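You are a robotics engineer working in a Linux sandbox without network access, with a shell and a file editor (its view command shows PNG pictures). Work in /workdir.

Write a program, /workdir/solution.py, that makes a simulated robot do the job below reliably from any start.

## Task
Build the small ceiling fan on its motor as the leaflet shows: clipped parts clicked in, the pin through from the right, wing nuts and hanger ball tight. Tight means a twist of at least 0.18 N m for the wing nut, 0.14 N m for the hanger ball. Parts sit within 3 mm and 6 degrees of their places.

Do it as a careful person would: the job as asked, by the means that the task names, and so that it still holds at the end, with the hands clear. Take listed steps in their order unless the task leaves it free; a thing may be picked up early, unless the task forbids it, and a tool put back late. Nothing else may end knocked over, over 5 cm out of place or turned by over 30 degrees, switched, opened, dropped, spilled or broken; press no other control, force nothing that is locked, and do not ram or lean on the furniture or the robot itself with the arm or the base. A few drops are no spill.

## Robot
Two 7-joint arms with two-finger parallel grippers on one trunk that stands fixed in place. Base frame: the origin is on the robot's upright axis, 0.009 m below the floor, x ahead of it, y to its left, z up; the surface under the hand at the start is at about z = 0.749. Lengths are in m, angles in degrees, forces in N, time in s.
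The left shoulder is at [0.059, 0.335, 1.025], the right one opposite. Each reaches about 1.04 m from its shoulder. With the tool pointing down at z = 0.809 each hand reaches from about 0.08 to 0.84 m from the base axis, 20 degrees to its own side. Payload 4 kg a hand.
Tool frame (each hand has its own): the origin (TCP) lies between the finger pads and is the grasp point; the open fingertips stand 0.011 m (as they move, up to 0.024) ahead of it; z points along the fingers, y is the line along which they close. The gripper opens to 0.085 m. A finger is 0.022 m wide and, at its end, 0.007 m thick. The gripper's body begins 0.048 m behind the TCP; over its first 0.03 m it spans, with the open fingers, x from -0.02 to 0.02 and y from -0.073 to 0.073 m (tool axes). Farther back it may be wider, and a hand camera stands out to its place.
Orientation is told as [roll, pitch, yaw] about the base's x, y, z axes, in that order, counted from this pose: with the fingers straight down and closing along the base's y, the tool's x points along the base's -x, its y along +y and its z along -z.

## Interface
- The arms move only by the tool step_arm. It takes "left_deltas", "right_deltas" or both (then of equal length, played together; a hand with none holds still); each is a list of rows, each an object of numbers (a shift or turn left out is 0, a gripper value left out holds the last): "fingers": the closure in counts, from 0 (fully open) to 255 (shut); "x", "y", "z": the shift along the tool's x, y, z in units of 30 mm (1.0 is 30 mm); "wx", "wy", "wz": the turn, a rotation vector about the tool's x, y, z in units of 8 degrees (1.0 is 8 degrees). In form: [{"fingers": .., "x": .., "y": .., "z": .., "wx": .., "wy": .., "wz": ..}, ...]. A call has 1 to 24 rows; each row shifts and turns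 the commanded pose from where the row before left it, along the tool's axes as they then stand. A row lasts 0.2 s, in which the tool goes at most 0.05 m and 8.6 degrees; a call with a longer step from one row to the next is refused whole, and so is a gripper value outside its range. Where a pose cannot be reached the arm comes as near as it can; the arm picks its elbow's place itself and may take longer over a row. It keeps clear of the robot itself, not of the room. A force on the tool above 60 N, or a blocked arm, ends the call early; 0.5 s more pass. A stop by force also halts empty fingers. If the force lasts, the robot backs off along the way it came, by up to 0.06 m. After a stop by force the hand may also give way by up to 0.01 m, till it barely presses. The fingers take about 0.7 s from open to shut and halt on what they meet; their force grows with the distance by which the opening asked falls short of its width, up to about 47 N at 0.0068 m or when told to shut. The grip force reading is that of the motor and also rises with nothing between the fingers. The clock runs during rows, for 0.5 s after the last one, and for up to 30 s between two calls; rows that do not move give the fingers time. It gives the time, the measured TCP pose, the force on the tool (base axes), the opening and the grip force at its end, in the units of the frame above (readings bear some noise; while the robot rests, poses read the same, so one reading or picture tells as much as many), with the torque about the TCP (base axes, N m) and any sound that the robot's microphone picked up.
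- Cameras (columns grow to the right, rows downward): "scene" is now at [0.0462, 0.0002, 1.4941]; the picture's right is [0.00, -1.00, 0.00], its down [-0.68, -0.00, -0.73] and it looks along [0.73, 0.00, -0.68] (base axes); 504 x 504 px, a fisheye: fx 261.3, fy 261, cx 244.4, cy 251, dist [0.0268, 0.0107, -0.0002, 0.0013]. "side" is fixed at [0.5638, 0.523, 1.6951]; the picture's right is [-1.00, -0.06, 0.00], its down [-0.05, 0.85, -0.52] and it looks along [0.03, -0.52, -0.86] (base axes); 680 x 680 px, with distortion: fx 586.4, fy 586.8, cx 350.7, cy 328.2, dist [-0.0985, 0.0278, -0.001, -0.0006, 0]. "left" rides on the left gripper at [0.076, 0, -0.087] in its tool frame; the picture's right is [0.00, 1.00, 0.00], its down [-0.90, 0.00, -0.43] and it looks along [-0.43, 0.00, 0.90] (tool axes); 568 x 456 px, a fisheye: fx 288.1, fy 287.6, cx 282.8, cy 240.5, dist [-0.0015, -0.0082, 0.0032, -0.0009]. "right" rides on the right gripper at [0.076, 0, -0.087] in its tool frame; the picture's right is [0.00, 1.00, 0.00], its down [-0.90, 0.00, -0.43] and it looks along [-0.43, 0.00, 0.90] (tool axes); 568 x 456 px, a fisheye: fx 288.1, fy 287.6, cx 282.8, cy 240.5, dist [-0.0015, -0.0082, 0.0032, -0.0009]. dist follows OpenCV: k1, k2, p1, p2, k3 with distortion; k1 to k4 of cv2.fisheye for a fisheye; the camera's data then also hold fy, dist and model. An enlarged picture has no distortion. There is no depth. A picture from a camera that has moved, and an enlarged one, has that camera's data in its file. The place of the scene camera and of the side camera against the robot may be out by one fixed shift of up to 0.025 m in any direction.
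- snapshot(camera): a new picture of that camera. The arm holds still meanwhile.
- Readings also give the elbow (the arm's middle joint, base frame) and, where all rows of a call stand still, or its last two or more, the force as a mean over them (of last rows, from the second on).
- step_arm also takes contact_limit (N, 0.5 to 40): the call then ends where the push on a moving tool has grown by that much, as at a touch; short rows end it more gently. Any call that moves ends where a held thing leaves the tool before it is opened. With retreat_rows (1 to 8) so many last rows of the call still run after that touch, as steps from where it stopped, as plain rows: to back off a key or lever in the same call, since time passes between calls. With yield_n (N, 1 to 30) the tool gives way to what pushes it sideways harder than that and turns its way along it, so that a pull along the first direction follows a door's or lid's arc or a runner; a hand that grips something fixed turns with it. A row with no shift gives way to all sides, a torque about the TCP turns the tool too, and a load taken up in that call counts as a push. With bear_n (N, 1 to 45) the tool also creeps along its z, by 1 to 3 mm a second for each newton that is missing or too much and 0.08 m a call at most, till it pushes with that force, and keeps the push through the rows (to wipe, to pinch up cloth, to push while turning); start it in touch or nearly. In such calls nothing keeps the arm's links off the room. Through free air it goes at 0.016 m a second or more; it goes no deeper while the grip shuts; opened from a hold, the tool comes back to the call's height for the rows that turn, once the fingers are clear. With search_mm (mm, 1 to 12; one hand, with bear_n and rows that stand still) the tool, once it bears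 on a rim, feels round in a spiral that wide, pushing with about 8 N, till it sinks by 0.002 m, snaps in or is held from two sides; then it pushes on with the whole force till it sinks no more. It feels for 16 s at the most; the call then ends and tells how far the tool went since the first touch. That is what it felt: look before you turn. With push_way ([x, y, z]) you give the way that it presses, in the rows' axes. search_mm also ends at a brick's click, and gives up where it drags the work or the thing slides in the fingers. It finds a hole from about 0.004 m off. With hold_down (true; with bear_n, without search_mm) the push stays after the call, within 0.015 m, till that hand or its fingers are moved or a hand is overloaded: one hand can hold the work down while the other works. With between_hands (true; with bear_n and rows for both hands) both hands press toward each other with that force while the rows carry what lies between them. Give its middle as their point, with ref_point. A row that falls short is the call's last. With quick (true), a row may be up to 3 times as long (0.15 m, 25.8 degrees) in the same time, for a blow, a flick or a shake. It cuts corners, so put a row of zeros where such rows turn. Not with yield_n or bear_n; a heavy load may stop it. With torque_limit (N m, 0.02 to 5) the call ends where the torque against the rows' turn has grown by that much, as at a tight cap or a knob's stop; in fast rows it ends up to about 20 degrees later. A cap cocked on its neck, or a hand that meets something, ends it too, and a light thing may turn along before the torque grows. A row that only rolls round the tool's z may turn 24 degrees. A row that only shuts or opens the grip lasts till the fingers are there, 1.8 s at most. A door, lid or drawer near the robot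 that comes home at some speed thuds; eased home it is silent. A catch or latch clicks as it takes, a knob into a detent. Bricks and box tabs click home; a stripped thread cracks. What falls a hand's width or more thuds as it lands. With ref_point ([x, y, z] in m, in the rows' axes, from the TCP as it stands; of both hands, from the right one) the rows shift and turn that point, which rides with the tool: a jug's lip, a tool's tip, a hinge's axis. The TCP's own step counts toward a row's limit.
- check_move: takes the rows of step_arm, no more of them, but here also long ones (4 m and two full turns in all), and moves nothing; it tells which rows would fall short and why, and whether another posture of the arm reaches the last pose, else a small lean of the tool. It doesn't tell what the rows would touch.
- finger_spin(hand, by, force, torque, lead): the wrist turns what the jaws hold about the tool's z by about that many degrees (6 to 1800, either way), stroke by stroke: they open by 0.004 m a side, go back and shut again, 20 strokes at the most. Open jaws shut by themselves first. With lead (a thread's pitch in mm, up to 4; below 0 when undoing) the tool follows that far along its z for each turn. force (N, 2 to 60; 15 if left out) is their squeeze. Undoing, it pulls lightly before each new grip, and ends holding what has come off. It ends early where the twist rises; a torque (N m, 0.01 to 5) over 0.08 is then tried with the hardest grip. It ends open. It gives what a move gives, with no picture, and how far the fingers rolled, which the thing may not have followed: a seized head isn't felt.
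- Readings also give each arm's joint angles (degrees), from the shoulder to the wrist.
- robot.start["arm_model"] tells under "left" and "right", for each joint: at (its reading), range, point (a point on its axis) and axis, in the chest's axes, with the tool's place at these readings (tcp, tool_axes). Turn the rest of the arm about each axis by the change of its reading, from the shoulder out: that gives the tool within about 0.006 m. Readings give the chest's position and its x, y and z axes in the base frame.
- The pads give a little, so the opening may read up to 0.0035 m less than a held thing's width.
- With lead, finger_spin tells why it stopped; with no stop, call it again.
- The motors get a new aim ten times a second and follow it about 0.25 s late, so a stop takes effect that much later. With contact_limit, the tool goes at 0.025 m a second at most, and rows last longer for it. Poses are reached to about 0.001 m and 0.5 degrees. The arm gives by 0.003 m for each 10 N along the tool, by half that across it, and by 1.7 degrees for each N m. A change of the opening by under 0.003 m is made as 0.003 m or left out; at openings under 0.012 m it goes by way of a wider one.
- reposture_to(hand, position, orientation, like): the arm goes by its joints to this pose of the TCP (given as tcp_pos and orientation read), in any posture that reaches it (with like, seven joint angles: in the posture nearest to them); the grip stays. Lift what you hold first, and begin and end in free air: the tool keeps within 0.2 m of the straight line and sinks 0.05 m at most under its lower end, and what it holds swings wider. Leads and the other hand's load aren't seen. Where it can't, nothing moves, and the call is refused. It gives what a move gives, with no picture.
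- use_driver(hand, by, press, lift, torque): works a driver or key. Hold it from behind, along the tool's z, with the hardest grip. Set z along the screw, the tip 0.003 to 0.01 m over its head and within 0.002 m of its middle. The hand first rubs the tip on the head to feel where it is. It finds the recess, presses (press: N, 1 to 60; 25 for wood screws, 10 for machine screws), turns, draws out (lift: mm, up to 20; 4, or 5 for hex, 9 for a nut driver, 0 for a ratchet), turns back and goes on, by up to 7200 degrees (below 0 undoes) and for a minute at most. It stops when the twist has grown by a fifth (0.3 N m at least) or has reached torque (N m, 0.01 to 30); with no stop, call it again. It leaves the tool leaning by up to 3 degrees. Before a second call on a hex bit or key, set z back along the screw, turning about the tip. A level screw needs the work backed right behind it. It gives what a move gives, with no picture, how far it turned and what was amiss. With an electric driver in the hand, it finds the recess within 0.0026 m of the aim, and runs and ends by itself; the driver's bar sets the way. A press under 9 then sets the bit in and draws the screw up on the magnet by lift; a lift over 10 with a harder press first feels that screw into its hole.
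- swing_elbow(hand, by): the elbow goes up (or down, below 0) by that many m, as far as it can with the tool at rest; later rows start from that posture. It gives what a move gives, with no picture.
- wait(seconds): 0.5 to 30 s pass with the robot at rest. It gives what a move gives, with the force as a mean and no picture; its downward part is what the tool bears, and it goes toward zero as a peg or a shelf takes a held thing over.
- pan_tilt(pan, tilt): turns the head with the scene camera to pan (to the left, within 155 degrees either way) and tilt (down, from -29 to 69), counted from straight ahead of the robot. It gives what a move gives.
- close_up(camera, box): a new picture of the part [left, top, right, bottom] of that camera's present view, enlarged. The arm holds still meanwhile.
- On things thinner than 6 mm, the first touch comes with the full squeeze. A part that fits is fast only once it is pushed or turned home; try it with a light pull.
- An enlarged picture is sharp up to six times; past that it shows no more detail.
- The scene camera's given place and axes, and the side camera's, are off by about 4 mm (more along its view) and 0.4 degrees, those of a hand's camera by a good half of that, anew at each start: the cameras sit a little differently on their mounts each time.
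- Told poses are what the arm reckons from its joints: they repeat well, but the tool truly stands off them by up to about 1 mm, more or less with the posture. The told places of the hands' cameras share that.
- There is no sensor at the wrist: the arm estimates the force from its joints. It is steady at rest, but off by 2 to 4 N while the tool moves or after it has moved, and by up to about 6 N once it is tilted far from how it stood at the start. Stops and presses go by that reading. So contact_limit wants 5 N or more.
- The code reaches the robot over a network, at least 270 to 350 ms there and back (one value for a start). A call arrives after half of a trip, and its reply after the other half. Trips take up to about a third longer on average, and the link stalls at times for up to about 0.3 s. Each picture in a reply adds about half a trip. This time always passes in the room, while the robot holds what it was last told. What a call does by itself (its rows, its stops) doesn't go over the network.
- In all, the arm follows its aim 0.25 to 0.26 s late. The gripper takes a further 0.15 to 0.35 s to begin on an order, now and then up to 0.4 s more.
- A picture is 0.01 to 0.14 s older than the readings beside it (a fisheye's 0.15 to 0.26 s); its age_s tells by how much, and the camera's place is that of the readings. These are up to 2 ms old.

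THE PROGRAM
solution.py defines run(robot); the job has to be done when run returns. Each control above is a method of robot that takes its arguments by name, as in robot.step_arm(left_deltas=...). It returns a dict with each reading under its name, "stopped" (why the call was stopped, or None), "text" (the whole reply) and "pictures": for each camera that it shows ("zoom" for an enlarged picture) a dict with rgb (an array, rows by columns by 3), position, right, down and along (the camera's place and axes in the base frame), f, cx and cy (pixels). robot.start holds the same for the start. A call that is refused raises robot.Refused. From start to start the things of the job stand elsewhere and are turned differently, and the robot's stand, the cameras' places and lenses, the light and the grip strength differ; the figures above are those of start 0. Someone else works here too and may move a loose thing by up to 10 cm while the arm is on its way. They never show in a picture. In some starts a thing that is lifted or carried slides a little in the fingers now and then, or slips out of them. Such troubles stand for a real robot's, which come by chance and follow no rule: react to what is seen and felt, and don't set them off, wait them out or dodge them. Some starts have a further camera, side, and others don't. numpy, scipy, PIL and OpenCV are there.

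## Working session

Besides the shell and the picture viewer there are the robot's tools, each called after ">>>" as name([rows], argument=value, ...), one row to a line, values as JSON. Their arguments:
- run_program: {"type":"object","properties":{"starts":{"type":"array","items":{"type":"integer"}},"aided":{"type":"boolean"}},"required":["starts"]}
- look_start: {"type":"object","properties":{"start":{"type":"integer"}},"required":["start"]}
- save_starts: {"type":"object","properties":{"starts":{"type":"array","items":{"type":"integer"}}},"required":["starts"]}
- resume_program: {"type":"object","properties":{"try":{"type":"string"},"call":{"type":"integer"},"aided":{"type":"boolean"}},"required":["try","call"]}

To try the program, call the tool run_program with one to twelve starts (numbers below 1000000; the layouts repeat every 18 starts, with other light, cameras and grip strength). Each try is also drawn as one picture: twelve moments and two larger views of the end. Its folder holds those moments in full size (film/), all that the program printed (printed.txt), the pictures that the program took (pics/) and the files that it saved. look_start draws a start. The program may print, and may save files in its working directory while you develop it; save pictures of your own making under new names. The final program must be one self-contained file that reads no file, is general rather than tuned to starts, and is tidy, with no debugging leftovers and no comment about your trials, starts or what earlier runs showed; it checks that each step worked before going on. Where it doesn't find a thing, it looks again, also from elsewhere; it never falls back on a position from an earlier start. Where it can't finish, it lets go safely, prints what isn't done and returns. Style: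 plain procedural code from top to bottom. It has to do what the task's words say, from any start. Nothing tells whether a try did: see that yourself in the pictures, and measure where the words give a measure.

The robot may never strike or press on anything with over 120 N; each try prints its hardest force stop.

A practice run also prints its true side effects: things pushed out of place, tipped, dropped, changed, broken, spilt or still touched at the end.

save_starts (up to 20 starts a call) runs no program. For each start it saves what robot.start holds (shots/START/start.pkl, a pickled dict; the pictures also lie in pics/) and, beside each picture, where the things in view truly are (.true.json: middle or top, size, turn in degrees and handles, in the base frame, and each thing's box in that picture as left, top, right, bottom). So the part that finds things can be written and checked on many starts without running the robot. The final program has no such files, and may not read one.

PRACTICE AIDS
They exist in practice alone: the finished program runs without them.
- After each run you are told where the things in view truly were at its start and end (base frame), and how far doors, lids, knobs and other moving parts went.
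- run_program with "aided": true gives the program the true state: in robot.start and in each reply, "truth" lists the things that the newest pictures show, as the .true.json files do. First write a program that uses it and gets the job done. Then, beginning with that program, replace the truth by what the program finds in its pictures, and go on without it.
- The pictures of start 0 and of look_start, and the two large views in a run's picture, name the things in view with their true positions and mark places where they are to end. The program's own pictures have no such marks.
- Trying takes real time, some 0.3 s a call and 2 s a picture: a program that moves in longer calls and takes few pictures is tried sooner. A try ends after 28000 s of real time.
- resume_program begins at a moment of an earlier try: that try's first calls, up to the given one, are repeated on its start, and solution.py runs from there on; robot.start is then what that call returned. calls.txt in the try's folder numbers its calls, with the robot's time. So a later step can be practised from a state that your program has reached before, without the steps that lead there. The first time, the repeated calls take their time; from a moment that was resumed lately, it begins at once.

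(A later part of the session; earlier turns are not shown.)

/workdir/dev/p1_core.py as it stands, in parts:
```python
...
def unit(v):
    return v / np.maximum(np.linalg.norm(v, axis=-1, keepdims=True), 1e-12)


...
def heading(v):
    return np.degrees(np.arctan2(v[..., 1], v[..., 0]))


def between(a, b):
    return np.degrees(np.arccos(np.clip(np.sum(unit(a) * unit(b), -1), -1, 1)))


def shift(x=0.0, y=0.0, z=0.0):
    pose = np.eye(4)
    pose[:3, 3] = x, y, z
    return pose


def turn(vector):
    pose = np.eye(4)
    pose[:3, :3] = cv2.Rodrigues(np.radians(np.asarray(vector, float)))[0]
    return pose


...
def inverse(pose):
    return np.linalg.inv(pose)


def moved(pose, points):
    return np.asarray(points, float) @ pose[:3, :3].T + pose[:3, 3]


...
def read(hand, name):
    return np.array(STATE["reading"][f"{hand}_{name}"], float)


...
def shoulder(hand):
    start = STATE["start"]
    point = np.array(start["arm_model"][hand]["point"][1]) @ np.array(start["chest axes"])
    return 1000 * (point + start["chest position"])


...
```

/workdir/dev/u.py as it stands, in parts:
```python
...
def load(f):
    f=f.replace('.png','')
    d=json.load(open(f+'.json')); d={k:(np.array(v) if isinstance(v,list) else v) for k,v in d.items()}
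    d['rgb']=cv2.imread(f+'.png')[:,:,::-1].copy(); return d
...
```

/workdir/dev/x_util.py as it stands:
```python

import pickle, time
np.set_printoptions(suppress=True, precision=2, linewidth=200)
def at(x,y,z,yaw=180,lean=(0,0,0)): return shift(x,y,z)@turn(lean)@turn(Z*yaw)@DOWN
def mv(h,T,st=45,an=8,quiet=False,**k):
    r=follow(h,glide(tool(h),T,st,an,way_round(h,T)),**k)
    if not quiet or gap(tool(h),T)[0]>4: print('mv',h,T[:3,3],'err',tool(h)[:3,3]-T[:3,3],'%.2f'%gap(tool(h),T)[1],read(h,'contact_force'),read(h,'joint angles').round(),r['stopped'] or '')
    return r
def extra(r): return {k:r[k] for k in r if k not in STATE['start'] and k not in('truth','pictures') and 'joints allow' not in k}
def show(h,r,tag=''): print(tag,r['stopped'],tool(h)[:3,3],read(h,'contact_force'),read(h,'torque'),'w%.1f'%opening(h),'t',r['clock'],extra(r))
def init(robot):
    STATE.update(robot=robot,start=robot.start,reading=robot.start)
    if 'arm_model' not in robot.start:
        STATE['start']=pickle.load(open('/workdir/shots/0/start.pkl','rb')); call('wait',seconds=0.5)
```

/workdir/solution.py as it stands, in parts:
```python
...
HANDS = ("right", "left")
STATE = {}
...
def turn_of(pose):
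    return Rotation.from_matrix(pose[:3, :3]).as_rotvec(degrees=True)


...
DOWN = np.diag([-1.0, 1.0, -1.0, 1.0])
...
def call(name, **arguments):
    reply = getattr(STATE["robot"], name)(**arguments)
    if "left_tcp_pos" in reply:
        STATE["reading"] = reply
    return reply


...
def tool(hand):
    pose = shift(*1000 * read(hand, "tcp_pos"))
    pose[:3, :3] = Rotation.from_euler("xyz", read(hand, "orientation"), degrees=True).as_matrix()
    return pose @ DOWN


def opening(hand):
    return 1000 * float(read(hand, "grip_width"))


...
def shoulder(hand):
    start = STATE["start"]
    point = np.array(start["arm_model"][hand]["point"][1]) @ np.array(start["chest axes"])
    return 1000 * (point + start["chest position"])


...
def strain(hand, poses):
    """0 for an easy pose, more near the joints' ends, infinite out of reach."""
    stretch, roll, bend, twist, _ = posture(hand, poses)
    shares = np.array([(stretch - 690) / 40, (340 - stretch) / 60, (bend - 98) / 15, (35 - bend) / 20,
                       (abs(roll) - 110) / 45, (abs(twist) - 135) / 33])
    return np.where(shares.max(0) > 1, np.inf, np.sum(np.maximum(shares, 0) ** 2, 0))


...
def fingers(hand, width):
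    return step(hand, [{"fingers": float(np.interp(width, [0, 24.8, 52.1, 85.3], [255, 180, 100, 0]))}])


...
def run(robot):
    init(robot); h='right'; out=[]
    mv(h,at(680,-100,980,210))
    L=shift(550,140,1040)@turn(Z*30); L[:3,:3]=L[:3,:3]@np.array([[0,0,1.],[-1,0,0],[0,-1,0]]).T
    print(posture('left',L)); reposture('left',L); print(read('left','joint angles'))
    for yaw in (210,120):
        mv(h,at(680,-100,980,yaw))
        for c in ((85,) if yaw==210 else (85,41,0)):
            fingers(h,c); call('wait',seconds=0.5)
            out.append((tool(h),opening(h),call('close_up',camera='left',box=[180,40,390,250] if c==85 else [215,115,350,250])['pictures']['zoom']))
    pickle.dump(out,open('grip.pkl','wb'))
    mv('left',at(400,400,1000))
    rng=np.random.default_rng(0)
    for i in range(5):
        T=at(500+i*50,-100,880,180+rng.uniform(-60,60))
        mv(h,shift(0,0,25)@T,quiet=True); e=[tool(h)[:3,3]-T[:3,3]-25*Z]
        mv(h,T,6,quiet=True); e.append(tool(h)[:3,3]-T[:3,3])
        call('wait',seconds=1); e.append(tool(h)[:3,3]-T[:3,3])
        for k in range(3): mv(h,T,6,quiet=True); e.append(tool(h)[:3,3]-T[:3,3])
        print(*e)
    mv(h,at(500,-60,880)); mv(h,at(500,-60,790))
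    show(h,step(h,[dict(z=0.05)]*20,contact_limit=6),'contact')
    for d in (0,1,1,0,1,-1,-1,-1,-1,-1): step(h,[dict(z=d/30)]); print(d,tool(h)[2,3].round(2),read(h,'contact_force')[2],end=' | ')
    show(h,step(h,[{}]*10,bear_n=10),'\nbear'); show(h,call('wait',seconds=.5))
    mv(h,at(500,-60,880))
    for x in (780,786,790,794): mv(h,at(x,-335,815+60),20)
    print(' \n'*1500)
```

View /workdir/my/a.png

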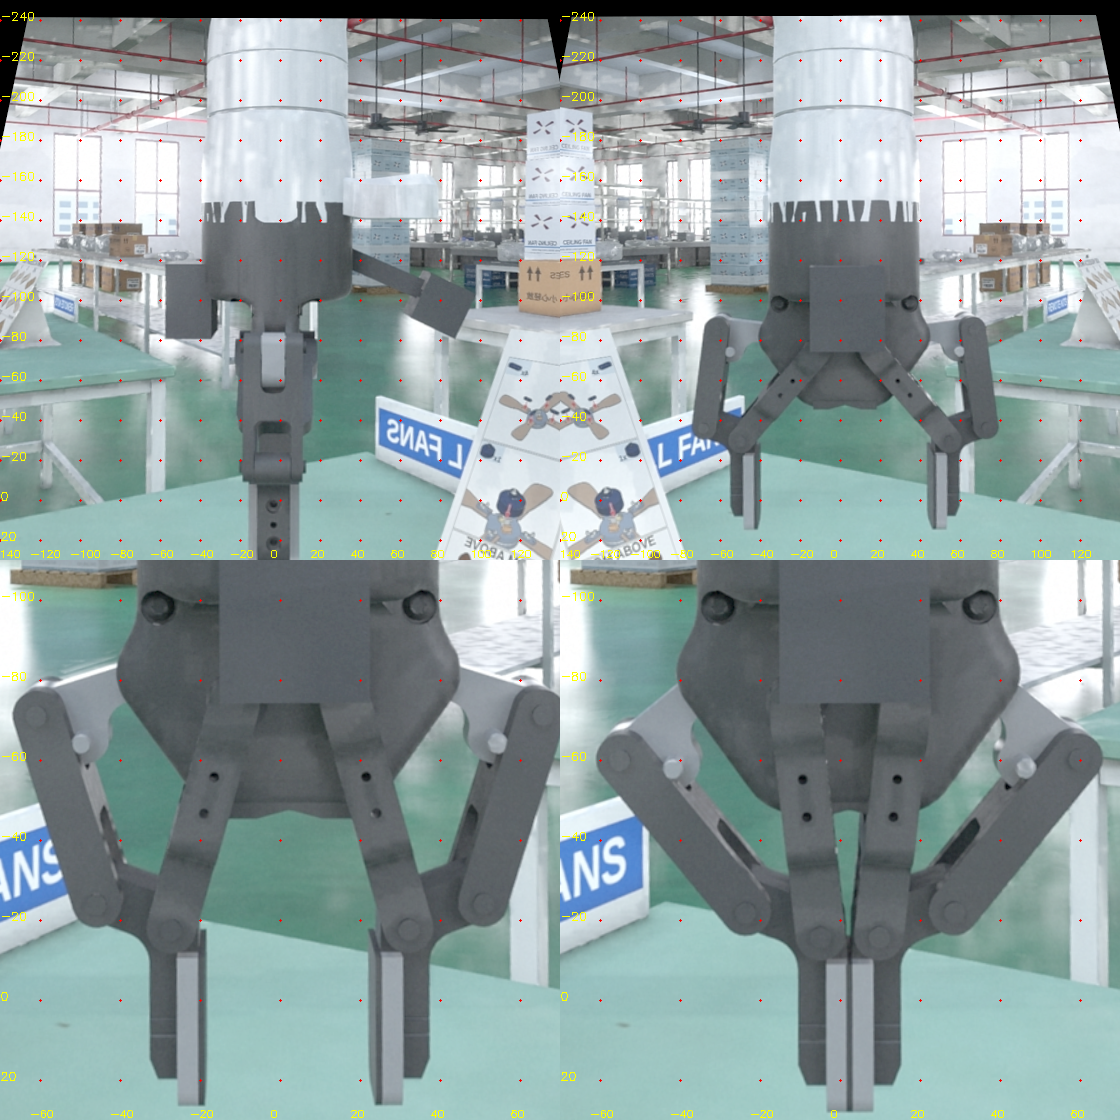

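```bash
cd /workdir
cat > dev/p2_shapes.py <<'E'


# ---------------------------------------------------------------- shapes

def loft(rings, caps=True):
    """The triangles, facing outward, of the solid through these rings of points."""
    rings = np.array(rings, float)
    if caps:
        rings = np.concatenate([rings[:1] * 0 + rings[0].mean(0), rings, rings[:1] * 0 + rings[-1].mean(0)])
    a, d = rings[:-1], rings[1:]
    b, c = np.roll(a, -1, 1), np.roll(d, -1, 1)
    faces = np.concatenate([np.stack([a, b, c], 2), np.stack([a, c, d], 2)]).reshape(-1, 3, 3)
    faces = faces[np.linalg.norm(np.cross(faces[:, 1] - faces[:, 0], faces[:, 2] - faces[:, 0]), axis=1) > 1e-6]
    return faces if np.linalg.det(faces).sum() > 0 else faces[:, ::-1]


def circle(radius, count=24):
    angles = np.arange(count) * 2 * np.pi / count
    return radius * np.c_[np.cos(angles), np.sin(angles)]


def oblong(length, width, radius=0.0, steps=3):
    angles = np.radians([90 * quarter + a for quarter in range(4)
                         for a in (np.linspace(0.01, 89.99, steps) if radius else [45])])
    ways = np.c_[np.cos(angles), np.sin(angles)]
    return np.sign(ways) * [length / 2 - radius, width / 2 - radius] + radius * ways


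def level(outline, z):
    return np.c_[outline, np.full(len(outline), z)]


def prism(outline, low, high):
    return loft([level(outline, low), level(outline, high)])


def box(x0, x1, y0, y1, z0, z1):
    return prism([(x0, y0), (x1, y0), (x1, y1), (x0, y1)], z0, z1)


def rounded_box(length, width, height, radius):
    return loft([level(oblong(length - 2 * inset, width - 2 * inset, radius - 0.9 * inset), z)
                 for inset, z in [(radius, -height / 2), (0.3 * radius, 0.3 * radius - height / 2),
                                  (0, radius - height / 2), (0, height / 2 - radius),
                                  (0.3 * radius, height / 2 - 0.3 * radius), (radius, height / 2)]])


def lathe(profile, count=24):
    """A solid of revolution from (radius, z) pairs; a profile that ends where it began leaves a hole."""
    return loft([level(circle(r, count), z) for r, z in profile], caps=profile[0] != profile[-1])


def shape(sharp=(), smooth=(), holes=(), spacing=1.0):
    """A model for fitting: its triangles, and points on its edges with the normals on either side.

    Smooth solids show only their outline. Holes are (x, z, radius, facing) circles on flat faces.
    """
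    edges = []
    for number, faces in enumerate([*sharp, *smooth]):
        normals = unit(np.cross(faces[:, 1] - faces[:, 0], faces[:, 2] - faces[:, 0]))
        open_edges = {}
        for face, keys, normal in zip(faces, np.round(faces, 5).tolist(), normals):
            for i in range(3):
                twin = open_edges.pop((*keys[i - 1], *keys[i]), None)
                if twin is None:
                    open_edges[(*keys[i], *keys[i - 1])] = normal
                elif twin @ normal < 0.9999:
                    edges.append((face[i], face[i - 1], normal, twin, number < len(sharp) and twin @ normal < 0.85))
    for x, z, radius, facing in holes:
        rim = level(circle(radius, 20) + [x, 0], z)
        edges += [(a, b, facing * Z, facing * Z, True) for a, b in zip(rim, np.roll(rim, 1, 0))]
    starts, ends, left, right, crease = map(np.array, zip(*edges))
    counts = np.maximum(np.round(np.linalg.norm(ends - starts, axis=1) / spacing), 1).astype(int)
    edge = np.repeat(np.arange(len(counts)), counts)
    share = np.concatenate([(np.arange(n) + 0.5) / n for n in counts])[:, None]
    return {"faces": np.concatenate([*sharp, *smooth]), "points": starts[edge] + share * (ends - starts)[edge],
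            "ways": unit(ends - starts)[edge], "left": left[edge], "right": right[edge], "crease": crease[edge]}
E
cat > dev/p4_fit.py <<'E'


# ---------------------------------------------------------------- fitting models to pictures

def view_of(picture, correction=np.eye(4)):
    told = shift(*1000 * picture["position"])
    told[:3, :3] = Rotation.from_matrix(np.c_[picture["right"], picture["down"], picture["along"]]).as_matrix()
    return {"told": told, "pose": told @ correction, "f": picture["f"],
            "centre": np.array([picture["cx"], picture["cy"]]) - 0.5,
            "rgb": cv2.GaussianBlur(picture["rgb"].astype(np.float32), (0, 0), 0.8)}


def project(view, points):
    local = moved(inverse(view["pose"]), points)
    return view["centre"] + view["f"] * local[..., :2] / np.maximum(local[..., 2:], 1.0)


def in_picture(view, pixels, border=4):
    return np.all((pixels > border) & (pixels < np.array(view["rgb"].shape[1::-1]) - 1 - border), -1)


def sample(image, pixels):
    pixels = pixels.astype(np.float32)
    return cv2.remap(image, pixels[..., 0], pixels[..., 1], cv2.INTER_LINEAR, borderMode=cv2.BORDER_REPLICATE)


def hidden(eye, points, faces):
    """Which points have one of the triangles between them and the eye."""
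    rays, faces = points - eye, faces - eye
    sides = np.cross(faces, np.roll(faces, -1, 1))
    depth = np.sum(sides[:, 0] * faces[:, 2], 1)
    sides, depth = sides[depth < -1e-6], depth[depth < -1e-6]
    a, b, c = (rays @ sides[:, i].T for i in range(3))
    return np.any((a <= 0) & (b <= 0) & (c <= 0) & (a + b + c < 1.0002 * depth), 1)


def seen_edges(model, pose, view, blockers=(), most=700):
    """The numbers of the model's edge points that show in the view, and which of them are outline."""
    back = inverse(pose)
    eye = moved(back, view["pose"][:3, 3])
    left, right = (np.sum(model[side] * (eye - model["points"]), 1) > 0 for side in ("left", "right"))
    shown = np.flatnonzero((left != right) | (model["crease"] & left))
    shown = shown[in_picture(view, project(view, moved(pose, model["points"][shown])))]
    shown = shown[::len(shown) // (2 * most) + 1]
    for faces in [model["faces"], *(moved(back, blocker) for blocker in blockers)]:
        shown = shown[~hidden(eye, model["points"][shown], faces)]
    return shown, (left != right)[shown]


def find_edges(model, pose, view, reach, blockers):
    """Searches the picture across each seen edge point for steps in colour."""
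    shown, outline = seen_edges(model, pose, view, blockers)
    if len(shown) < 8:
        return None
    points = moved(pose, model["points"][shown])
    scale = view["f"] / np.median(moved(inverse(view["pose"]), points)[:, 2])
    pixels = project(view, points)
    along = unit(project(view, points + 0.1 * model["ways"][shown] @ pose[:3, :3].T) - pixels)
    across = along[:, ::-1] * [1, -1]
    half = int(reach * scale) + 3
    lines = pixels[:, None] + across[:, None] * np.arange(-half - 2, half + 3)[:, None]
    colours = sum(sample(view["rgb"], lines + along[:, None] * side) for side in (-2, 0, 2)) / 3
    rise = colours[:, 2:] - colours[:, :-2]
    rise = np.linalg.norm(rise - 0.55 * rise.mean(2, keepdims=True), axis=2)
    before, peak, after = rise[:, :-2], rise[:, 1:-1], rise[:, 2:]
    places = np.arange(-half, half + 1) + 0.5 * (after - before) / np.maximum(2 * peak - before - after, 1e-3)
    strength = (peak >= before) * (peak > after) * peak ** 2 / (peak ** 2 + 60) * (peak / (peak + 15)) ** 0.5
    return {"view": view, "points": model["points"][shown], "pixels": pixels, "across": across, "scale": scale,
            "places": places, "strength": strength, "outline": outline}


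def edge_errors(edges, pose, spread):
    """For each edge point: the way (mm) to its likeliest step, its weight, and how a shift would move it."""
    view, points = edges["view"], moved(pose, edges["points"])
    offsets = np.sum((project(view, points) - edges["pixels"]) * edges["across"], 1)
    errors = (edges["places"] - offsets[:, None]) / edges["scale"]
    weights = edges["strength"] * np.exp(-0.5 * np.minimum((errors / max(spread, 1.2 / edges["scale"])) ** 2, 60))
    best = np.arange(len(points)), weights.argmax(1)
    local = moved(inverse(view["pose"]), points)
    slopes = np.c_[edges["across"], -np.sum(edges["across"] * local[:, :2], 1) / local[:, 2]]
    slopes = slopes * view["f"] / local[:, 2:] / edges["scale"] @ view["pose"][:3, :3].T
    return errors[best], weights[best], slopes, points


def fit(model, guess, views, slack, reach=3.0, axes=np.eye(4), blockers=()):
    """The pose near the guess at which the model's edges meet the pictures', and their support (0 to 1).

    Slack tells how far the guess may be off: three shifts and three turns along the given axes.
    """
    axes = axes[:3, :3]
    stiffness = np.diag(1 / np.r_[slack[:3], np.radians(slack[3:])] ** 2)
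    pose, change = guess.copy(), np.zeros(6)
    for spread in np.geomspace(reach / 1.5, 0.2, 4):
        found = [edges for view in views if (edges := find_edges(model, pose, view, 2.2 * spread, blockers))]
        if not found:
            return guess, 0.0
        for narrowing in (1, 1, 1, 0.8, 0.8, 0.65):
            errors, weights, slopes, points = map(np.concatenate, zip(*(
                edge_errors(edges, pose, spread * narrowing) for edges in found)))
            rates = np.c_[slopes @ axes, np.cross(points - pose[:3, 3], slopes) @ axes]
            weighted = rates.T * weights / (0.6 + 2 * spread) ** 2
            delta = np.linalg.solve(weighted @ rates + stiffness, weighted @ errors - stiffness @ change)
            change += delta
            pose[:3, :3] = turn(np.degrees(axes @ delta[3:]))[:3, :3] @ pose[:3, :3]
            pose[:3, 3] += axes @ delta[:3]
    outline = np.concatenate([edges["outline"] for edges in found])
    return pose, np.average(weights, weights=0.3 + outline)
E
cat > dev/dv.py <<'E'
import sys,glob,pickle,time
for f in sorted(glob.glob('/workdir/dev/p[0-9]*.py')): exec(compile(open(f).read(),f,'exec'))
np.set_printoptions(suppress=True,precision=2,linewidth=200)
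def overlay(view,items,size=None,blockers=()):
    im=np.ascontiguousarray(view['rgb'][:,:,::-1].clip(0,255).astype('uint8'))
    for model,pose in items:
        s,o=seen_edges(model,pose,view,blockers)
        for p,k in zip(project(view,moved(pose,model['points'][s])),o): cv2.circle(im,tuple((p*16).round().astype(int).tolist()),12,(0,0,255) if k else (0,255,255),-1,cv2.LINE_AA,4)
    return cv2.resize(im,(size,size),interpolation=cv2.INTER_AREA) if size else im
def sheet(ims,cols,name='/workdir/my/a.png'):
    ims=list(ims)+[ims[0]*0]*(-len(ims)%cols); cv2.imwrite(name,np.vstack([np.hstack(ims[i:i+cols]) for i in range(0,len(ims),cols)]))
def desc(T): return '%s tilt %.1f yaw %.1f'%(T[:3,3],between(T[:3,2],Z),heading(T[:3,0]))
def fit_dims(make,dims,groups,spreads=(1.0,.6,.4,.25,.2,.15),vs=0.3,prior=2.0):
    """groups: list of [pose, views, slack(, blockers)]; per-view shifts allowed (sigma vs)."""
    dims=np.array(dims,float); nd=len(dims); nv=sum(len(g[1]) for g in groups); n=nd+6*len(groups)+3*nv; x=np.zeros(n)
    K=np.diag(1/np.r_[np.full(nd,prior),np.concatenate([np.r_[g[2][:3],np.radians(g[2][3:])] for g in groups]),np.full(3*nv,vs)]**2)
    for sp in np.repeat(spreads,3):
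        m=make(*dims); D=[]
        for i in range(nd):
            for e in (1e-3,-1e-3,2e-4,-2e-4):
                q=make(*(dims+e*np.eye(nd)[i]))['points']
                if q.shape==m['points'].shape and abs(q-m['points']).max()<.05: D.append((q-m['points'])/e); break
            else: D.append(m['points']*0)
        D=np.array(D); A=K.copy(); b=-K@x; k=0; sc=[]
        for gi,g in enumerate(groups):
            for v in g[1]:
                o=nd+6*len(groups)+3*k; k+=1; T=shift(*x[o:o+3])@g[0]; bl=g[3] if len(g)>3 else ()
                e=find_edges(m,T,v,2.5*sp,bl)
                if not e: continue
                s,_=seen_edges(m,T,v,bl); er,w,sl,P=edge_errors(e,T,sp); J=np.zeros((len(er),n)); sc.append(w.mean())
                J[:,:nd]=np.einsum('dni,ni->nd',D[:,s],sl@T[:3,:3]); J[:,nd+6*gi:nd+6*gi+6]=np.c_[sl,np.cross(P-T[:3,3],sl)]; J[:,o:o+3]=sl
                W=J.T*w/(.3+2*sp)**2; A+=W@J; b+=W@er
        d=np.linalg.solve(A,b); x+=d; dims+=d[:nd]
        for gi,g in enumerate(groups):
            q=d[nd+6*gi:nd+6*gi+6]; g[0]=g[0].copy(); g[0][:3,:3]=turn(np.degrees(q[3:]))[:3,:3]@g[0][:3,:3]; g[0][:3,3]+=q[:3]
    print('dims',dims,'score %.2f'%np.mean(sc),'shift rms %.2f'%x[-3*nv:].std(),desc(groups[0][0]))
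    return make(*dims),dims
E
cat > dev/m1.py <<'E'
from dv import *
V=pickle.load(open('../runs/005_start0/views0.pkl','rb'))
C=shift(-1.84,.575,4.75)@turn([-.3176,.3828,-.1996])
V={k:[view_of(p,C) for p in v] for k,v in V.items()}; ims=[]
def frame(x,L,W,h,t): return loft([level(oblong(l,w)+[x,0],z) for l,w,z in [(L,W,0),(L,W,h),(L-t,W-t,h),(L-2*t,W-2*t,h-t*.7),(L-2*t,W-2*t,0),(L,W,0)]],False)
def motor(R,aw,ae,at,r1,sp,dr,dh,sr,sh,yl,yw,yh,ox,bx,fl,fw,fh,fil):
    sharp=[frame(0,yl,yw,yh,3.4),frame(ox,fl,fw,fh,1.8),frame(bx,fl,fw,fh,1.8)]
    smooth=[lathe([(R,-14),(R,-fil),(R-.3*fil,-.3*fil),(R-fil,0.05)],64)]
    for a in (45,135,225,315):
        T=turn(Z*a)
        smooth.append(moved(T@shift((ae+40)/2,0,-at/2),rounded_box(ae-40,aw,at,.8)))
        for r,rr,h in ((r1-sp,dr,dh),(r1,sr,sh),(r1+sp,dr,dh)): sharp.append(moved(T@shift(r),lathe([(rr,0.1),(rr,h-1.5),(rr-1,h)],16)))
    return shape(sharp,smooth,spacing=1.5)
def go(name,make,dims,T,views,slack=(5,5,5,.3,.3,10),reach=4):
    T,s=fit(make(*dims),T,views,slack,reach); g=[[T,views,slack]]; print(name,end=' '); m,d=fit_dims(make,dims,g); return m,g[0][0]
m,T=go('motor',motor,[50.4,29.1,111.55,4.85,85.4,17.46,2.5,10.7,2.5,21,27.1,16.7,32,-25.5,26.2,16.7,31,5.9,2],shift(666.2,-48.2,802.9)@turn(-Z),V['motor']+V['yoke']+V['arm'],(5,5,5,2,2,10))
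ims+=[overlay(v,[(m,T)],450) for v in (V['motor'][1],V['yoke'][2])]
m,T=go('orange',lambda a,b,c,r:shape([],[rounded_box(a,b,c,r)]),[12.6,27,19.4,.8],shift(785,-20,755.5)@turn(Z*-15)@turn(Y*90),V['orange']+V['motor'][:1],reach=6)
ims+=[overlay(v,[(m,T)],450) for v in V['orange'][1:]]
def nut(r,r2,h,t,z0,y1,z1,z2,y3,H,y4,z5,hr):
    w=[(6,z0),(y1,z1),(y1,z2),(y3,H),(y4,H),(6,z5)]
    return shape([lathe([(hr,0),(r,0),(r2,h),(hr,h),(hr,0)])]+[loft([[(x,s*y,z) for y,z in w] for x in (-t/2,t/2)]) for s in (1,-1)])
m,T=go('nut',nut,[6.8,6.5,9,4.5,1.5,15.5,8,15.5,13.5,17.5,9.5,9,3.2],shift(729,-211,756)@turn(Z*-38)@turn(Y*90)@shift(0,0,-9),V['nut'])
ims+=[overlay(v,[(m,T)],450) for v in V['nut'][1:]]
m,T=go('clamp',lambda l,w,t,r,a,b,s:shape([],[prism(oblong(l,w,r,5),-t/2,t/2)],[(x,f*t/2,q,f) for x,q in((-s,a),(0,b),(s,a)) for f in(1,-1)]),[48.5,22,5.8,8,2.9,3.4,17.46],shift(782,-291,766)@turn(-Z),V['clamp'],(5,5,.3,.3,.3,10))
ims+=[overlay(v,[(m,T)],450) for v in V['clamp'][1:]]
m,T=go('ball',lambda R,H,h,z1,r2,z2,r3:shape([lathe([(h,0),(r3,0),(r2,z2),(R,z1),(R,H),(h,H),(h,0)],48)]),[19,24,5.8,13,16,5,11],shift(596,-496,749),V['ball'],(8,8,.2,.3,.3,1),8)
ims+=[overlay(v,[(m,T)],450) for v in V['ball'][1:]]
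m,T=go('canopy',lambda R,H,h,z1,r0,Ri,zi,ri,t:shape([lathe([(h,0),(r0,0),(R,z1),(R,H),(Ri,H),(Ri,zi),(ri,t),(h,t),(h,0)],48)],spacing=2),[48,34,11.5,15,22,45,17,21,3],shift(473,-419,749),V['canopy'],(8,8,.2,.3,.3,1))
ims+=[overlay(v,[(m,T)],450) for v in V['canopy']]
m,T=go('cover',lambda R,H,h,z1,rn,z2:shape([lathe([(R,0),(R,z1),(rn,z2),(rn,H),(h,H),(h,z2-3),(R-3,z1-2),(R-3,0),(R,0)],48)],spacing=2),[44.6,56,11.5,30,16.5,46],shift(509,-262,749),V['cover'],(8,8,.2,.3,.3,1))
ims+=[overlay(v,[(m,T)],450) for v in V['cover'][1:]]
m,T=go('rod',lambda R,z0,z1,r,H:shape([lathe([(R-1,z0),(R,z0+1),(R,z1-1),(R-1,z1),(r,z1),(r,H-1),(r-1,H)],32)],spacing=2),[10.7,27,112,6,125],shift(627,-293,755),V['rod'],(8,8,.2,.3,.3,1))
ims+=[overlay(v,[(m,T)],450) for v in V['rod'][1:]]
m,T=go('pin',lambda R,L,r,c:shape([moved(turn(Y*90),lathe([(R-c,-L),(R,c-L),(R,0),(r,0),(r,25),(r-1,26.5)]))]),[6.3,17.5,2.5,1.2],shift(656,-385,757)@turn(Z*217)@turn(Y*-5)@shift(-4.5),V['pin'][:1],(4,4,1,15,15,15))
ims+=[overlay(v,[(m,T)],450) for v in V['pin'][:1]]
sheet(ims,4)
E
cd dev; time python3 m1.py
```

```text
motor dims [ 54.37  29.65 112.49   6.12  85.76  17.42   2.46  10.32   2.48  20.77  27.1   17.    31.74 -25.9   25.83  16.73  30.65   5.89   2.25] score 0.57 shift rms 0.17 [666.78 -47.78 803.54] tilt 0.2 yaw -1.1
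orange dims [12.36 25.81 18.83  1.2 ] score 0.83 shift rms 0.15 [783.64 -23.1  758.92] tilt 90.0 yaw 1.9
nut dims [ 6.82  6.76  8.04  3.63  2.9  15.19  6.79 15.92 13.41 17.11  9.12 10.57  2.79] score 0.53 shift rms 0.25 [ 722.47 -204.83  757.04] tilt 90.0 yaw 11.5
clamp dims [50.11 22.07  6.08  8.    3.06  3.46 17.54] score 0.71 shift rms 0.09 [ 782.5  -289.61  766.04] tilt 0.0 yaw -1.1
ball dims [19.98 24.57  6.35 12.44 17.34  5.29 11.28] score 0.64 shift rms 0.11 [ 596.71 -494.53  749.01] tilt 0.2 yaw -0.0
canopy dims [47.96 34.2  11.59 17.26 22.   44.89 14.69 21.    3.29] score 0.49 shift rms 0.14 [ 473.48 -418.36  749.3 ] tilt 0.2 yaw 0.6
cover dims [44.55 55.4  11.24 30.08 17.07 44.31] score 0.59 shift rms 0.13 [ 510.33 -261.28  749.16] tilt 0.3 yaw -0.3
rod dims [ 10.3   26.96 113.35   5.78 124.78] score 0.56 shift rms 0.01 [ 626.38 -292.08  754.9 ] tilt 0.0 yaw -0.0
pin dims [ 6.32 16.79  2.68  0.09] score 0.37 shift rms 0.00 [ 660.37 -381.33  756.6 ] tilt 15.4 yaw -146.8
real	0m16.530s
user	0m22.568s
sys	0m1.639s
```

View /workdir/my/a.png

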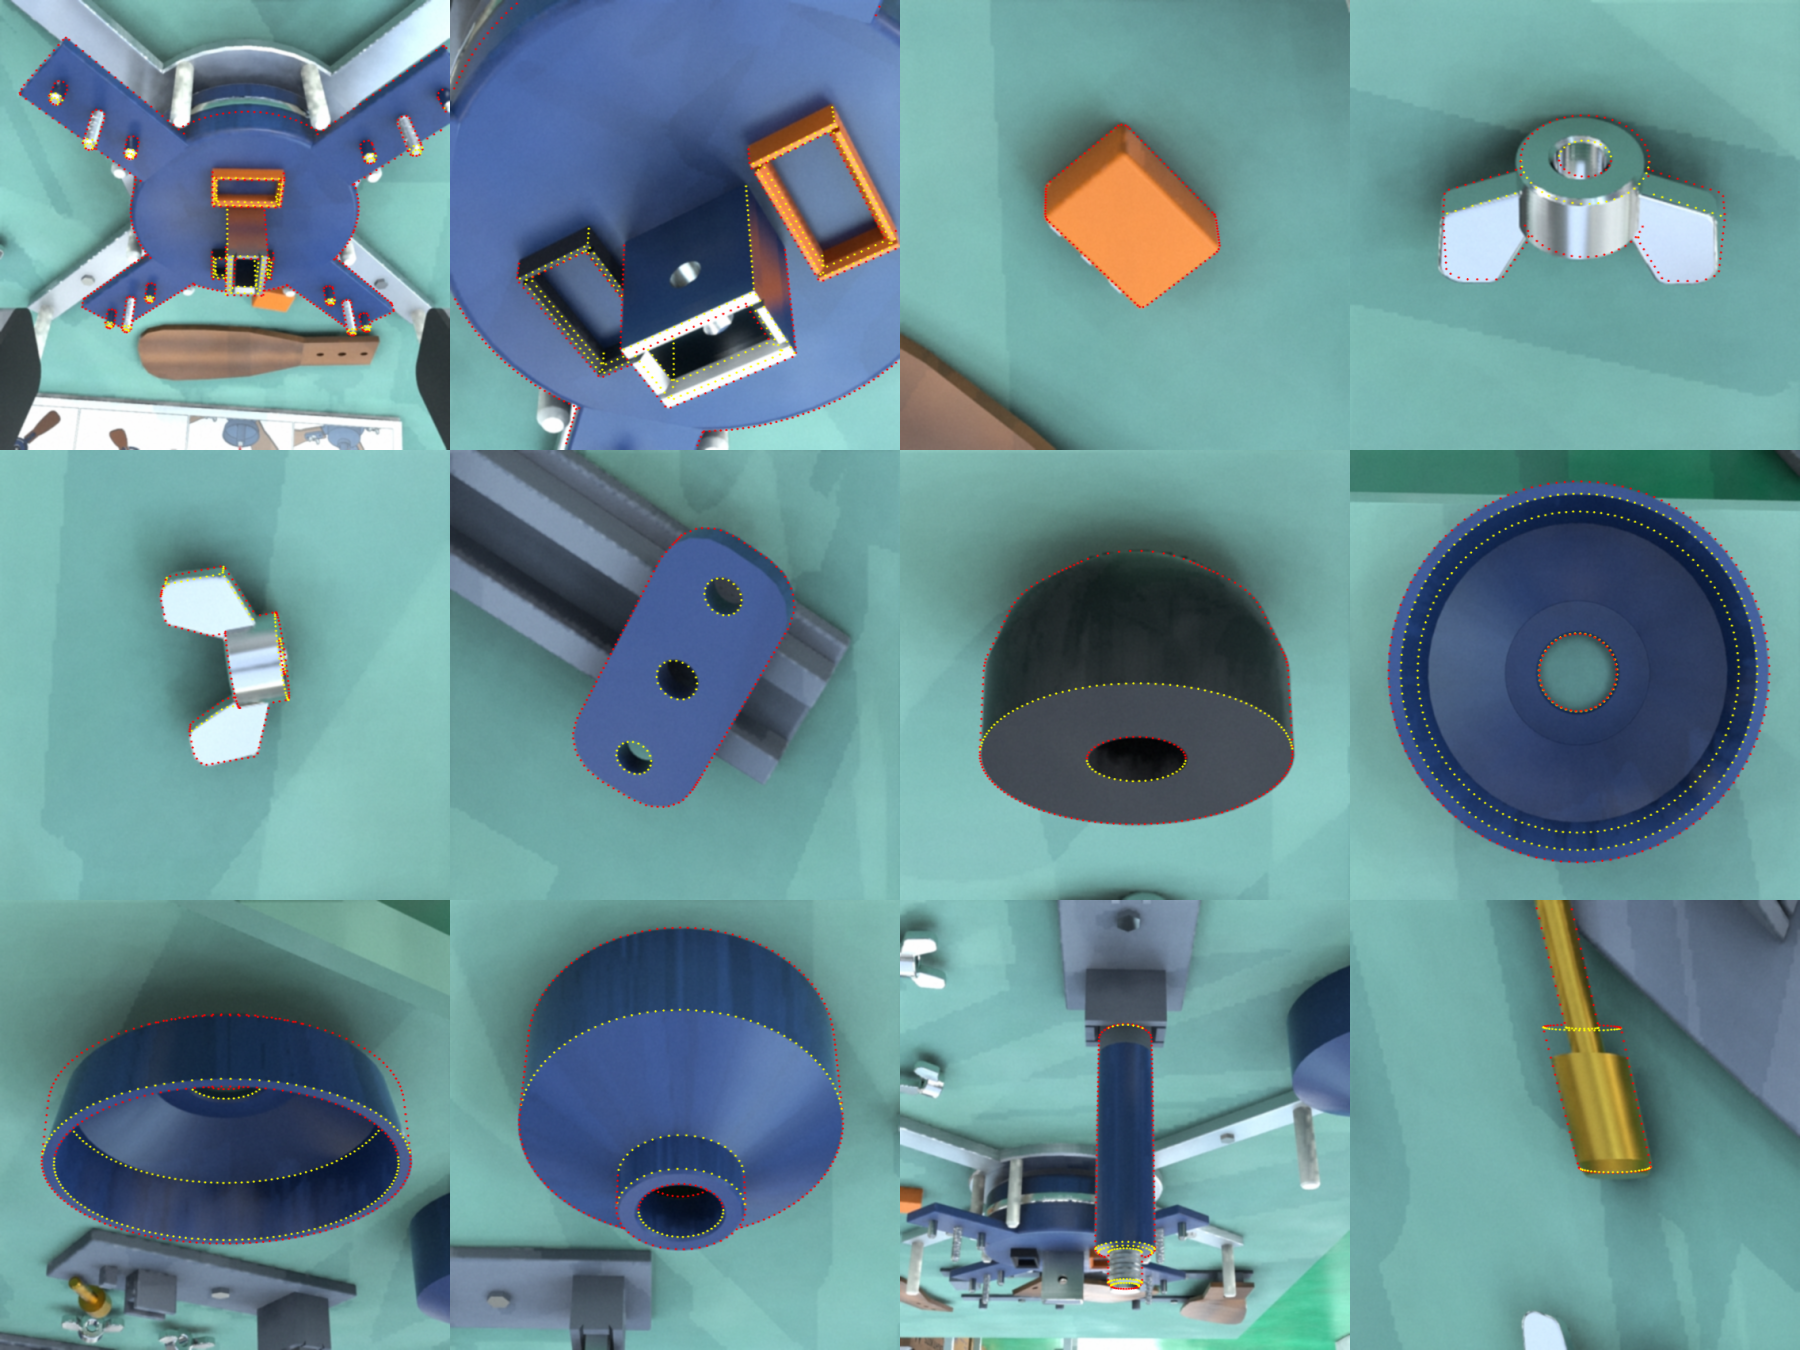

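```bash
cd /workdir
cat > dev/p3_models.py <<'E'


# ---------------------------------------------------------------- the parts
# Every part is modelled as it stands in the finished fan; the fingers close along its y.

MOTOR_HEIGHT = 54.5
STUD_RADIUS, STUD_HEIGHT, DOWEL_PITCH = 86.0, 20.8, 17.5
ARMS = [turn(Z * angle) @ shift(STUD_RADIUS) for angle in (45, -45, 135, -135)]


def socket(x, length, width, height, wall):
    steps = [(0, 0), (0, height), (wall, height), (2 * wall, height - 0.7 * wall), (2 * wall, 0), (0, 0)]
    return loft([level(oblong(length - inset, width - inset) + [x, 0], z) for inset, z in steps], caps=False)


def motor_shape():
    """The origin is the middle of the motor's top, with the black clip toward +x."""
    pegs = [moved(arm @ shift(x), lathe([(2.5, 0.1), (2.5, height - 1.5), (1.5, height)], 12))
            for arm in ARMS for x, height in ((-DOWEL_PITCH, 10.4), (0, STUD_HEIGHT), (DOWEL_PITCH, 10.4))]
    sockets = [socket(0, 27.2, 17.1, 32, 3.4), socket(-26, 16.8, 30.8, 6, 2), socket(26, 16.8, 30.8, 6, 2)]
    irons = [moved(arm @ shift(-10.2, 0, -3), rounded_box(74, 29.8, 6, 0.8)) for arm in ARMS]
    housing = lathe([(54.6, -18), (54.6, -2.2), (53.9, -0.7), (52.4, 0.05)], 48)
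    return shape(sockets + pegs, irons + [housing], spacing=1.5)


MOTOR = motor_shape()
E
cat > dev/p5_see.py <<'E'


# ---------------------------------------------------------------- looking

MOUNT = shift(76, 0, -87) @ turn(Y * -25.36) @ turn(Z * 90)


def zoom(hand, point, half):
    """An enlarged picture from the hand's camera that shows so many mm to either side of the point."""
    lens = STATE["start"]["pictures"][hand]
    local = moved(inverse(tool(hand) @ MOUNT @ STATE["correction"][hand]), point)
    middle = [lens["cx"], lens["cy"]] + lens["f"] * np.radians(between(local, Z)) * unit(local[:2])
    radius = max(lens["f"] * np.arctan(half / np.linalg.norm(local)), 44)
    middle = np.clip(middle, radius, np.array(lens["rgb"].shape[1::-1]) - 1 - radius)
    reply = call("close_up", camera=hand, box=[int(v) for v in (*middle - radius, *middle + radius)])
    view = view_of(reply["pictures"]["zoom"], STATE["correction"][hand])
    return view | {"hand": hand, "tool": tool(hand), "opening": opening(hand)}


def viewpoint(hand, point, distance, slant=0.0, side=0.0):
    """An easy pose from which the camera sees the point, best with this slant and from this side."""
    outward = heading(point - shoulder(hand))
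    choices = [(tip, yaw, aside) for tip in range(-50, 56, 5) for yaw in range(-120, 121, 15) for aside in (0, 10, 20)]
    poses = np.array([shift(*point) @ turn(Z * (outward + yaw)) @ turn(Y * tip) @ shift(0, 0, distance)
                      @ turn(Y * aside) @ turn(Z * 90) @ DOWN for tip, yaw, aside in choices]) @ inverse(MOUNT)
    costs = strain(hand, poses) + np.sum(((np.array(choices) - [slant, side, 0]) / [20, 60, 25]) ** 2, 1)
    return poses[costs.argmin()], costs.min()


def top_view(view, image, frame, half, cell):
    """The image as seen straight down on the frame's xy plane; rows run along x."""
    ticks = np.arange(-round(half / cell), round(half / cell) + 1) * cell
    grid = np.stack([*np.meshgrid(ticks, ticks, indexing="ij"), np.zeros((len(ticks),) * 2)], -1)
    pixels = project(view, moved(frame, grid))
    return sample(image.astype(np.float32), pixels), in_picture(view, pixels, 0), grid


def paint(corners, size):
    """A mask of the triangles, whose corners are given in pixels."""
    mask = np.zeros(size, np.uint8)
    for face in np.round(np.clip(corners, -2000, 2000) * 16).astype(np.int32):
        cv2.fillConvexPoly(mask, face, 1, shift=4)
    return mask


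def match_motor(view, height):
    """The likeliest pose of the motor with its top at this height, and how well it matches (0 to 1)."""
    red, green, blue = np.moveaxis(np.log(view["rgb"] + 8), -1, 0)
    eye = view["pose"][:3, 3]
    ray = view["pose"][:3, :3] @ np.r_[(np.array(red.shape[::-1]) / 2 - view["centre"]) / view["f"], 1]
    frame = shift(*eye + ray * (height - eye[2]) / ray[2])
    painted, seen, grid = top_view(view, (blue - red > 0.38) & (blue - green > 0.22), frame, 440, 2)
    best = (np.eye(4), 0.0)
    for yaw in range(0, 90, 3):
        template = paint(moved(turn(Z * yaw), MOTOR["faces"])[..., 1::-1] / 2 + 62, (125, 125)).astype(np.float32)
        overlap = cv2.matchTemplate(painted * seen, 2 * template - 1, cv2.TM_CCORR) / template.sum()
        _, score, _, (column, row) = cv2.minMaxLoc(overlap)
        if score > best[1]:
            best = frame @ shift(*grid[row + 62, column + 62]) @ turn(Z * yaw), score
    poses = [best[0] @ turn(Z * 90 * quarter) for quarter in range(4)]
    clip = level(oblong(15, 29, 6, 6) - [26, 0], 4)
    return max(poses, key=lambda pose: sample(red - blue, project(view, moved(pose, clip))[None]).mean()), best[1]


def calibrate(views, motor):
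    """The motor's pose and the camera's offset from its told place that suit all the views best."""
    correction, motor = np.eye(4), motor.copy()
    slack = np.r_[3, 3, 5, np.radians([0.4] * 3), 50, 50, 50, np.radians([0.15, 0.15, 10]), [0.35] * 3 * len(views)]
    change = np.zeros(len(slack))
    for spread in (4, 3, 2, 1.4, 1, 0.7, 0.5, 0.35, 0.25, 0.25):
        normal, pull, support = np.diag(slack ** -2), -change * slack ** -2, []
        for number, view in enumerate(views):
            own = slice(12 + 3 * number, 15 + 3 * number)
            view["pose"], pose = view["told"] @ correction, shift(*change[own]) @ motor
            edges = find_edges(MOTOR, pose, view, 2.2 * spread, ())
            if edges is None:
                return motor, correction, 0.0
            errors, weights, slopes, points = edge_errors(edges, pose, spread)
            axes, rates = view["pose"][:3, :3], np.zeros((len(errors), len(slack)))
            rates[:, :6] = -np.c_[slopes @ axes, np.cross(points - view["pose"][:3, 3], slopes) @ axes]
            rates[:, 6:12] = np.c_[slopes, np.cross(points - pose[:3, 3], slopes)]
            rates[:, own] = slopes
            weighted = rates.T * weights / (0.6 + 2 * spread) ** 2
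            normal, pull = normal + weighted @ rates, pull + weighted @ errors
            support.append(weights.mean())
        delta = np.linalg.solve(normal, pull)
        change += delta
        correction = correction @ shift(*delta[:3]) @ turn(np.degrees(delta[3:6]))
        motor[:3, :3] = turn(np.degrees(delta[9:12]))[:3, :3] @ motor[:3, :3]
        motor[:3, 3] += delta[6:9]
    return motor, correction, min(support)
E
cat > dev/build.sh <<'E'
#!/bin/bash
cd /workdir/dev; cat p[0-9]*.py "$@" > ../solution.py; python3 -m py_compile ../solution.py
E
chmod +x dev/build.sh
cat >> dev/x_util.py <<'E'
def small(v): return v|{'rgb':v['rgb'].round().astype(np.uint8)}
E
cat > dev/e2.py <<'E'
def run(robot):
    init(robot); STATE['correction']={h:np.eye(4) for h in HANDS}; D={'truth':robot.start['truth'],'head':[],'cal':{},'survey':[],'close':[],'fing':[]}
    def park(h):
        a=60*(1 if h=='left' else -1); p=shoulder(h)+moved(turn(Z*a),[400,0,0]); mv(h,at(p[0],p[1],1040,180+a),quiet=True)
    for h in HANDS: park(h)
    for pan in (0,-40,40):
        call('pan_tilt',pan=pan,tilt=48)
        v=view_of(call('close_up',camera='scene',box=[134,141,354,361])['pictures']['zoom']); D['head'].append(small(v))
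        M,s=match_motor(v,795); print(pan,M[:3,3],heading(M[:3,0]),s)
        if s>0.5: break
    Ms={}
    for h in HANDS:
        views=[]
        for slant,side in ((0,0),(40,100),(40,-100),(-30,0)):
            T,c=viewpoint(h,M[:3,3],290,slant,side); mv(h,T,quiet=True); call('wait',seconds=.5)
            views.append(zoom(h,M[:3,3],115 if Ms or views else 160))
            if not Ms and len(views)==1:
                M,s=max((match_motor(views[0],z) for z in range(770,821,10)),key=lambda m:m[1]); M,s2=fit(MOTOR,M,views,[9,9,20,.3,.3,5],4); print(M[:3,3],s,s2)
        M,C,s=calibrate(views,M); Ms[h]=M; STATE['correction'][h]=C; print(h,M[:3,3],heading(M[:3,0]),C[:3,3],turn_of(C),s)
        D['cal'][h]=[small(v) for v in views]
        for y in ((-450,-150) if h=='right' else (130,400)):
            for x in (-110,170):
                P=moved(M,[x,y,-54.5]); T,c=viewpoint(h,P,420); mv(h,T,quiet=True); D['survey'].append(small(zoom(h,P,190)))
        for w in (30,85):
            fingers(h,w); call('wait',seconds=.5); D['fing'].append(small(zoom(h,moved(tool(h),[0,0,10]),w/2+18)))
        for t in D['truth']:
            if t['name'] in (('wing nut','clevis pin') if h=='right' else ('small blade',)):
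                P=1000*np.array(t['centre']); vs=[]
                for sl,sd,di in ((0,0,290),(35,90,340)):
                    T,c=viewpoint(h,P,di,sl,sd); mv(h,T,quiet=True); vs.append(small(zoom(h,P,110 if h=='left' else 35)))
                D['close'].append((t,vs))
        park(h)
    D['M']=Ms; D['C']=STATE['correction']; pickle.dump(D,open('data.pkl','wb'))
    print(' \n'*1500)
E
dev/build.sh x_util.py e2.py
```

```text
(no output)
```

>>> run_program(starts=[0], aided=true)

```text
start 0: the program ran to its end; ended at 207 s after 98 calls; force stops 0; side effects: none; picture: runs/009_start0/film.png
truly, at the start (base frame, m): small blade middle [0.519, 0.289, 0.768], turned 89.0 degrees; blade clamp middle [0.782, -0.291, 0.766], turned -1.0 degrees; small blade middle [0.864, -0.032, 0.754], turned -87.0 degrees; blade clamp middle [0.786, -0.352, 0.766], turned -1.0 degrees; small blade middle [0.661, 0.242, 0.764], turned 126.0 degrees; blade clamp middle [0.784, -0.409, 0.766], turned -4.0 degrees; small blade middle [0.883, 0.294, 0.754], turned -73.0 degrees; blade clamp middle [0.779, -0.459, 0.766], turned -1.0 degrees; short downrod middle [0.627, -0.293, 0.818], turned -91.0 degrees; clevis pin middle [0.656, -0.385, 0.757], turned 37.0 degrees; yoke cover middle [0.509, -0.262, 0.777], turned 12.0 degrees; ceiling canopy middle [0.473, -0.419, 0.766], turned -6.0 degrees; wing nut middle [0.729, -0.211, 0.756], turned 52.0 degrees; wing nut middle [0.707, -0.309, 0.756], turned -94.0 degrees; wing nut middle [0.705, -0.363, 0.756], turned -72.0 degrees; wing nut middle [0.693, -0.439, 0.756], turned 105.0 degrees
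truly, at the end (base frame, m): small blade middle [0.519, 0.289, 0.768], turned 89.0 degrees; blade clamp middle [0.782, -0.291, 0.766], turned -1.0 degrees; small blade middle [0.864, -0.032, 0.754], turned -87.0 degrees; blade clamp middle [0.786, -0.352, 0.766], turned -1.0 degrees; small blade middle [0.661, 0.242, 0.764], turned 126.0 degrees; blade clamp middle [0.784, -0.409, 0.766], turned -4.0 degrees; small blade middle [0.883, 0.294, 0.754], turned -73.0 degrees; blade clamp middle [0.779, -0.459, 0.766], turned -1.0 degrees; short downrod middle [0.627, -0.293, 0.818], turned -91.0 degrees; clevis pin middle [0.656, -0.385, 0.757], turned 37.0 degrees; yoke cover middle [0.509, -0.262, 0.777], turned 12.0 degrees; ceiling canopy middle [0.473, -0.419, 0.766], turned -6.0 degrees; wing nut middle [0.729, -0.211, 0.756], turned 52.0 degrees; wing nut middle [0.707, -0.309, 0.756], turned -94.0 degrees; wing nut middle [0.705, -0.363, 0.756], turned -72.0 degrees; wing nut middle [0.693, -0.439, 0.756], turned 105.0 degrees
```

```bash
cd /workdir; d=$(ls -d runs/* | tail -1); grep '[a-z0-9]' $d/printed.txt; df -h . | tail -1; du -sh $d
```

```text
0 [657.51 -50.35 795.  ] 0.0 0.6792897582054138
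[667.23 -49.07 806.91] 0.831986665725708 0.6292323463262195
right [666.37 -48.46 802.18] -1.367920055075651 [-2.05  0.58  4.61] [0.02 0.24 0.06] 0.5795036641775241
left [666.61 -49.06 802.24] -1.2224638765558804 [-1.62 -0.44  1.15] [ 0.03 -0.09  0.05] 0.590129428951136
/dev/vda        252G  1.8G   80G   3% /
58M	runs/009_start0
```

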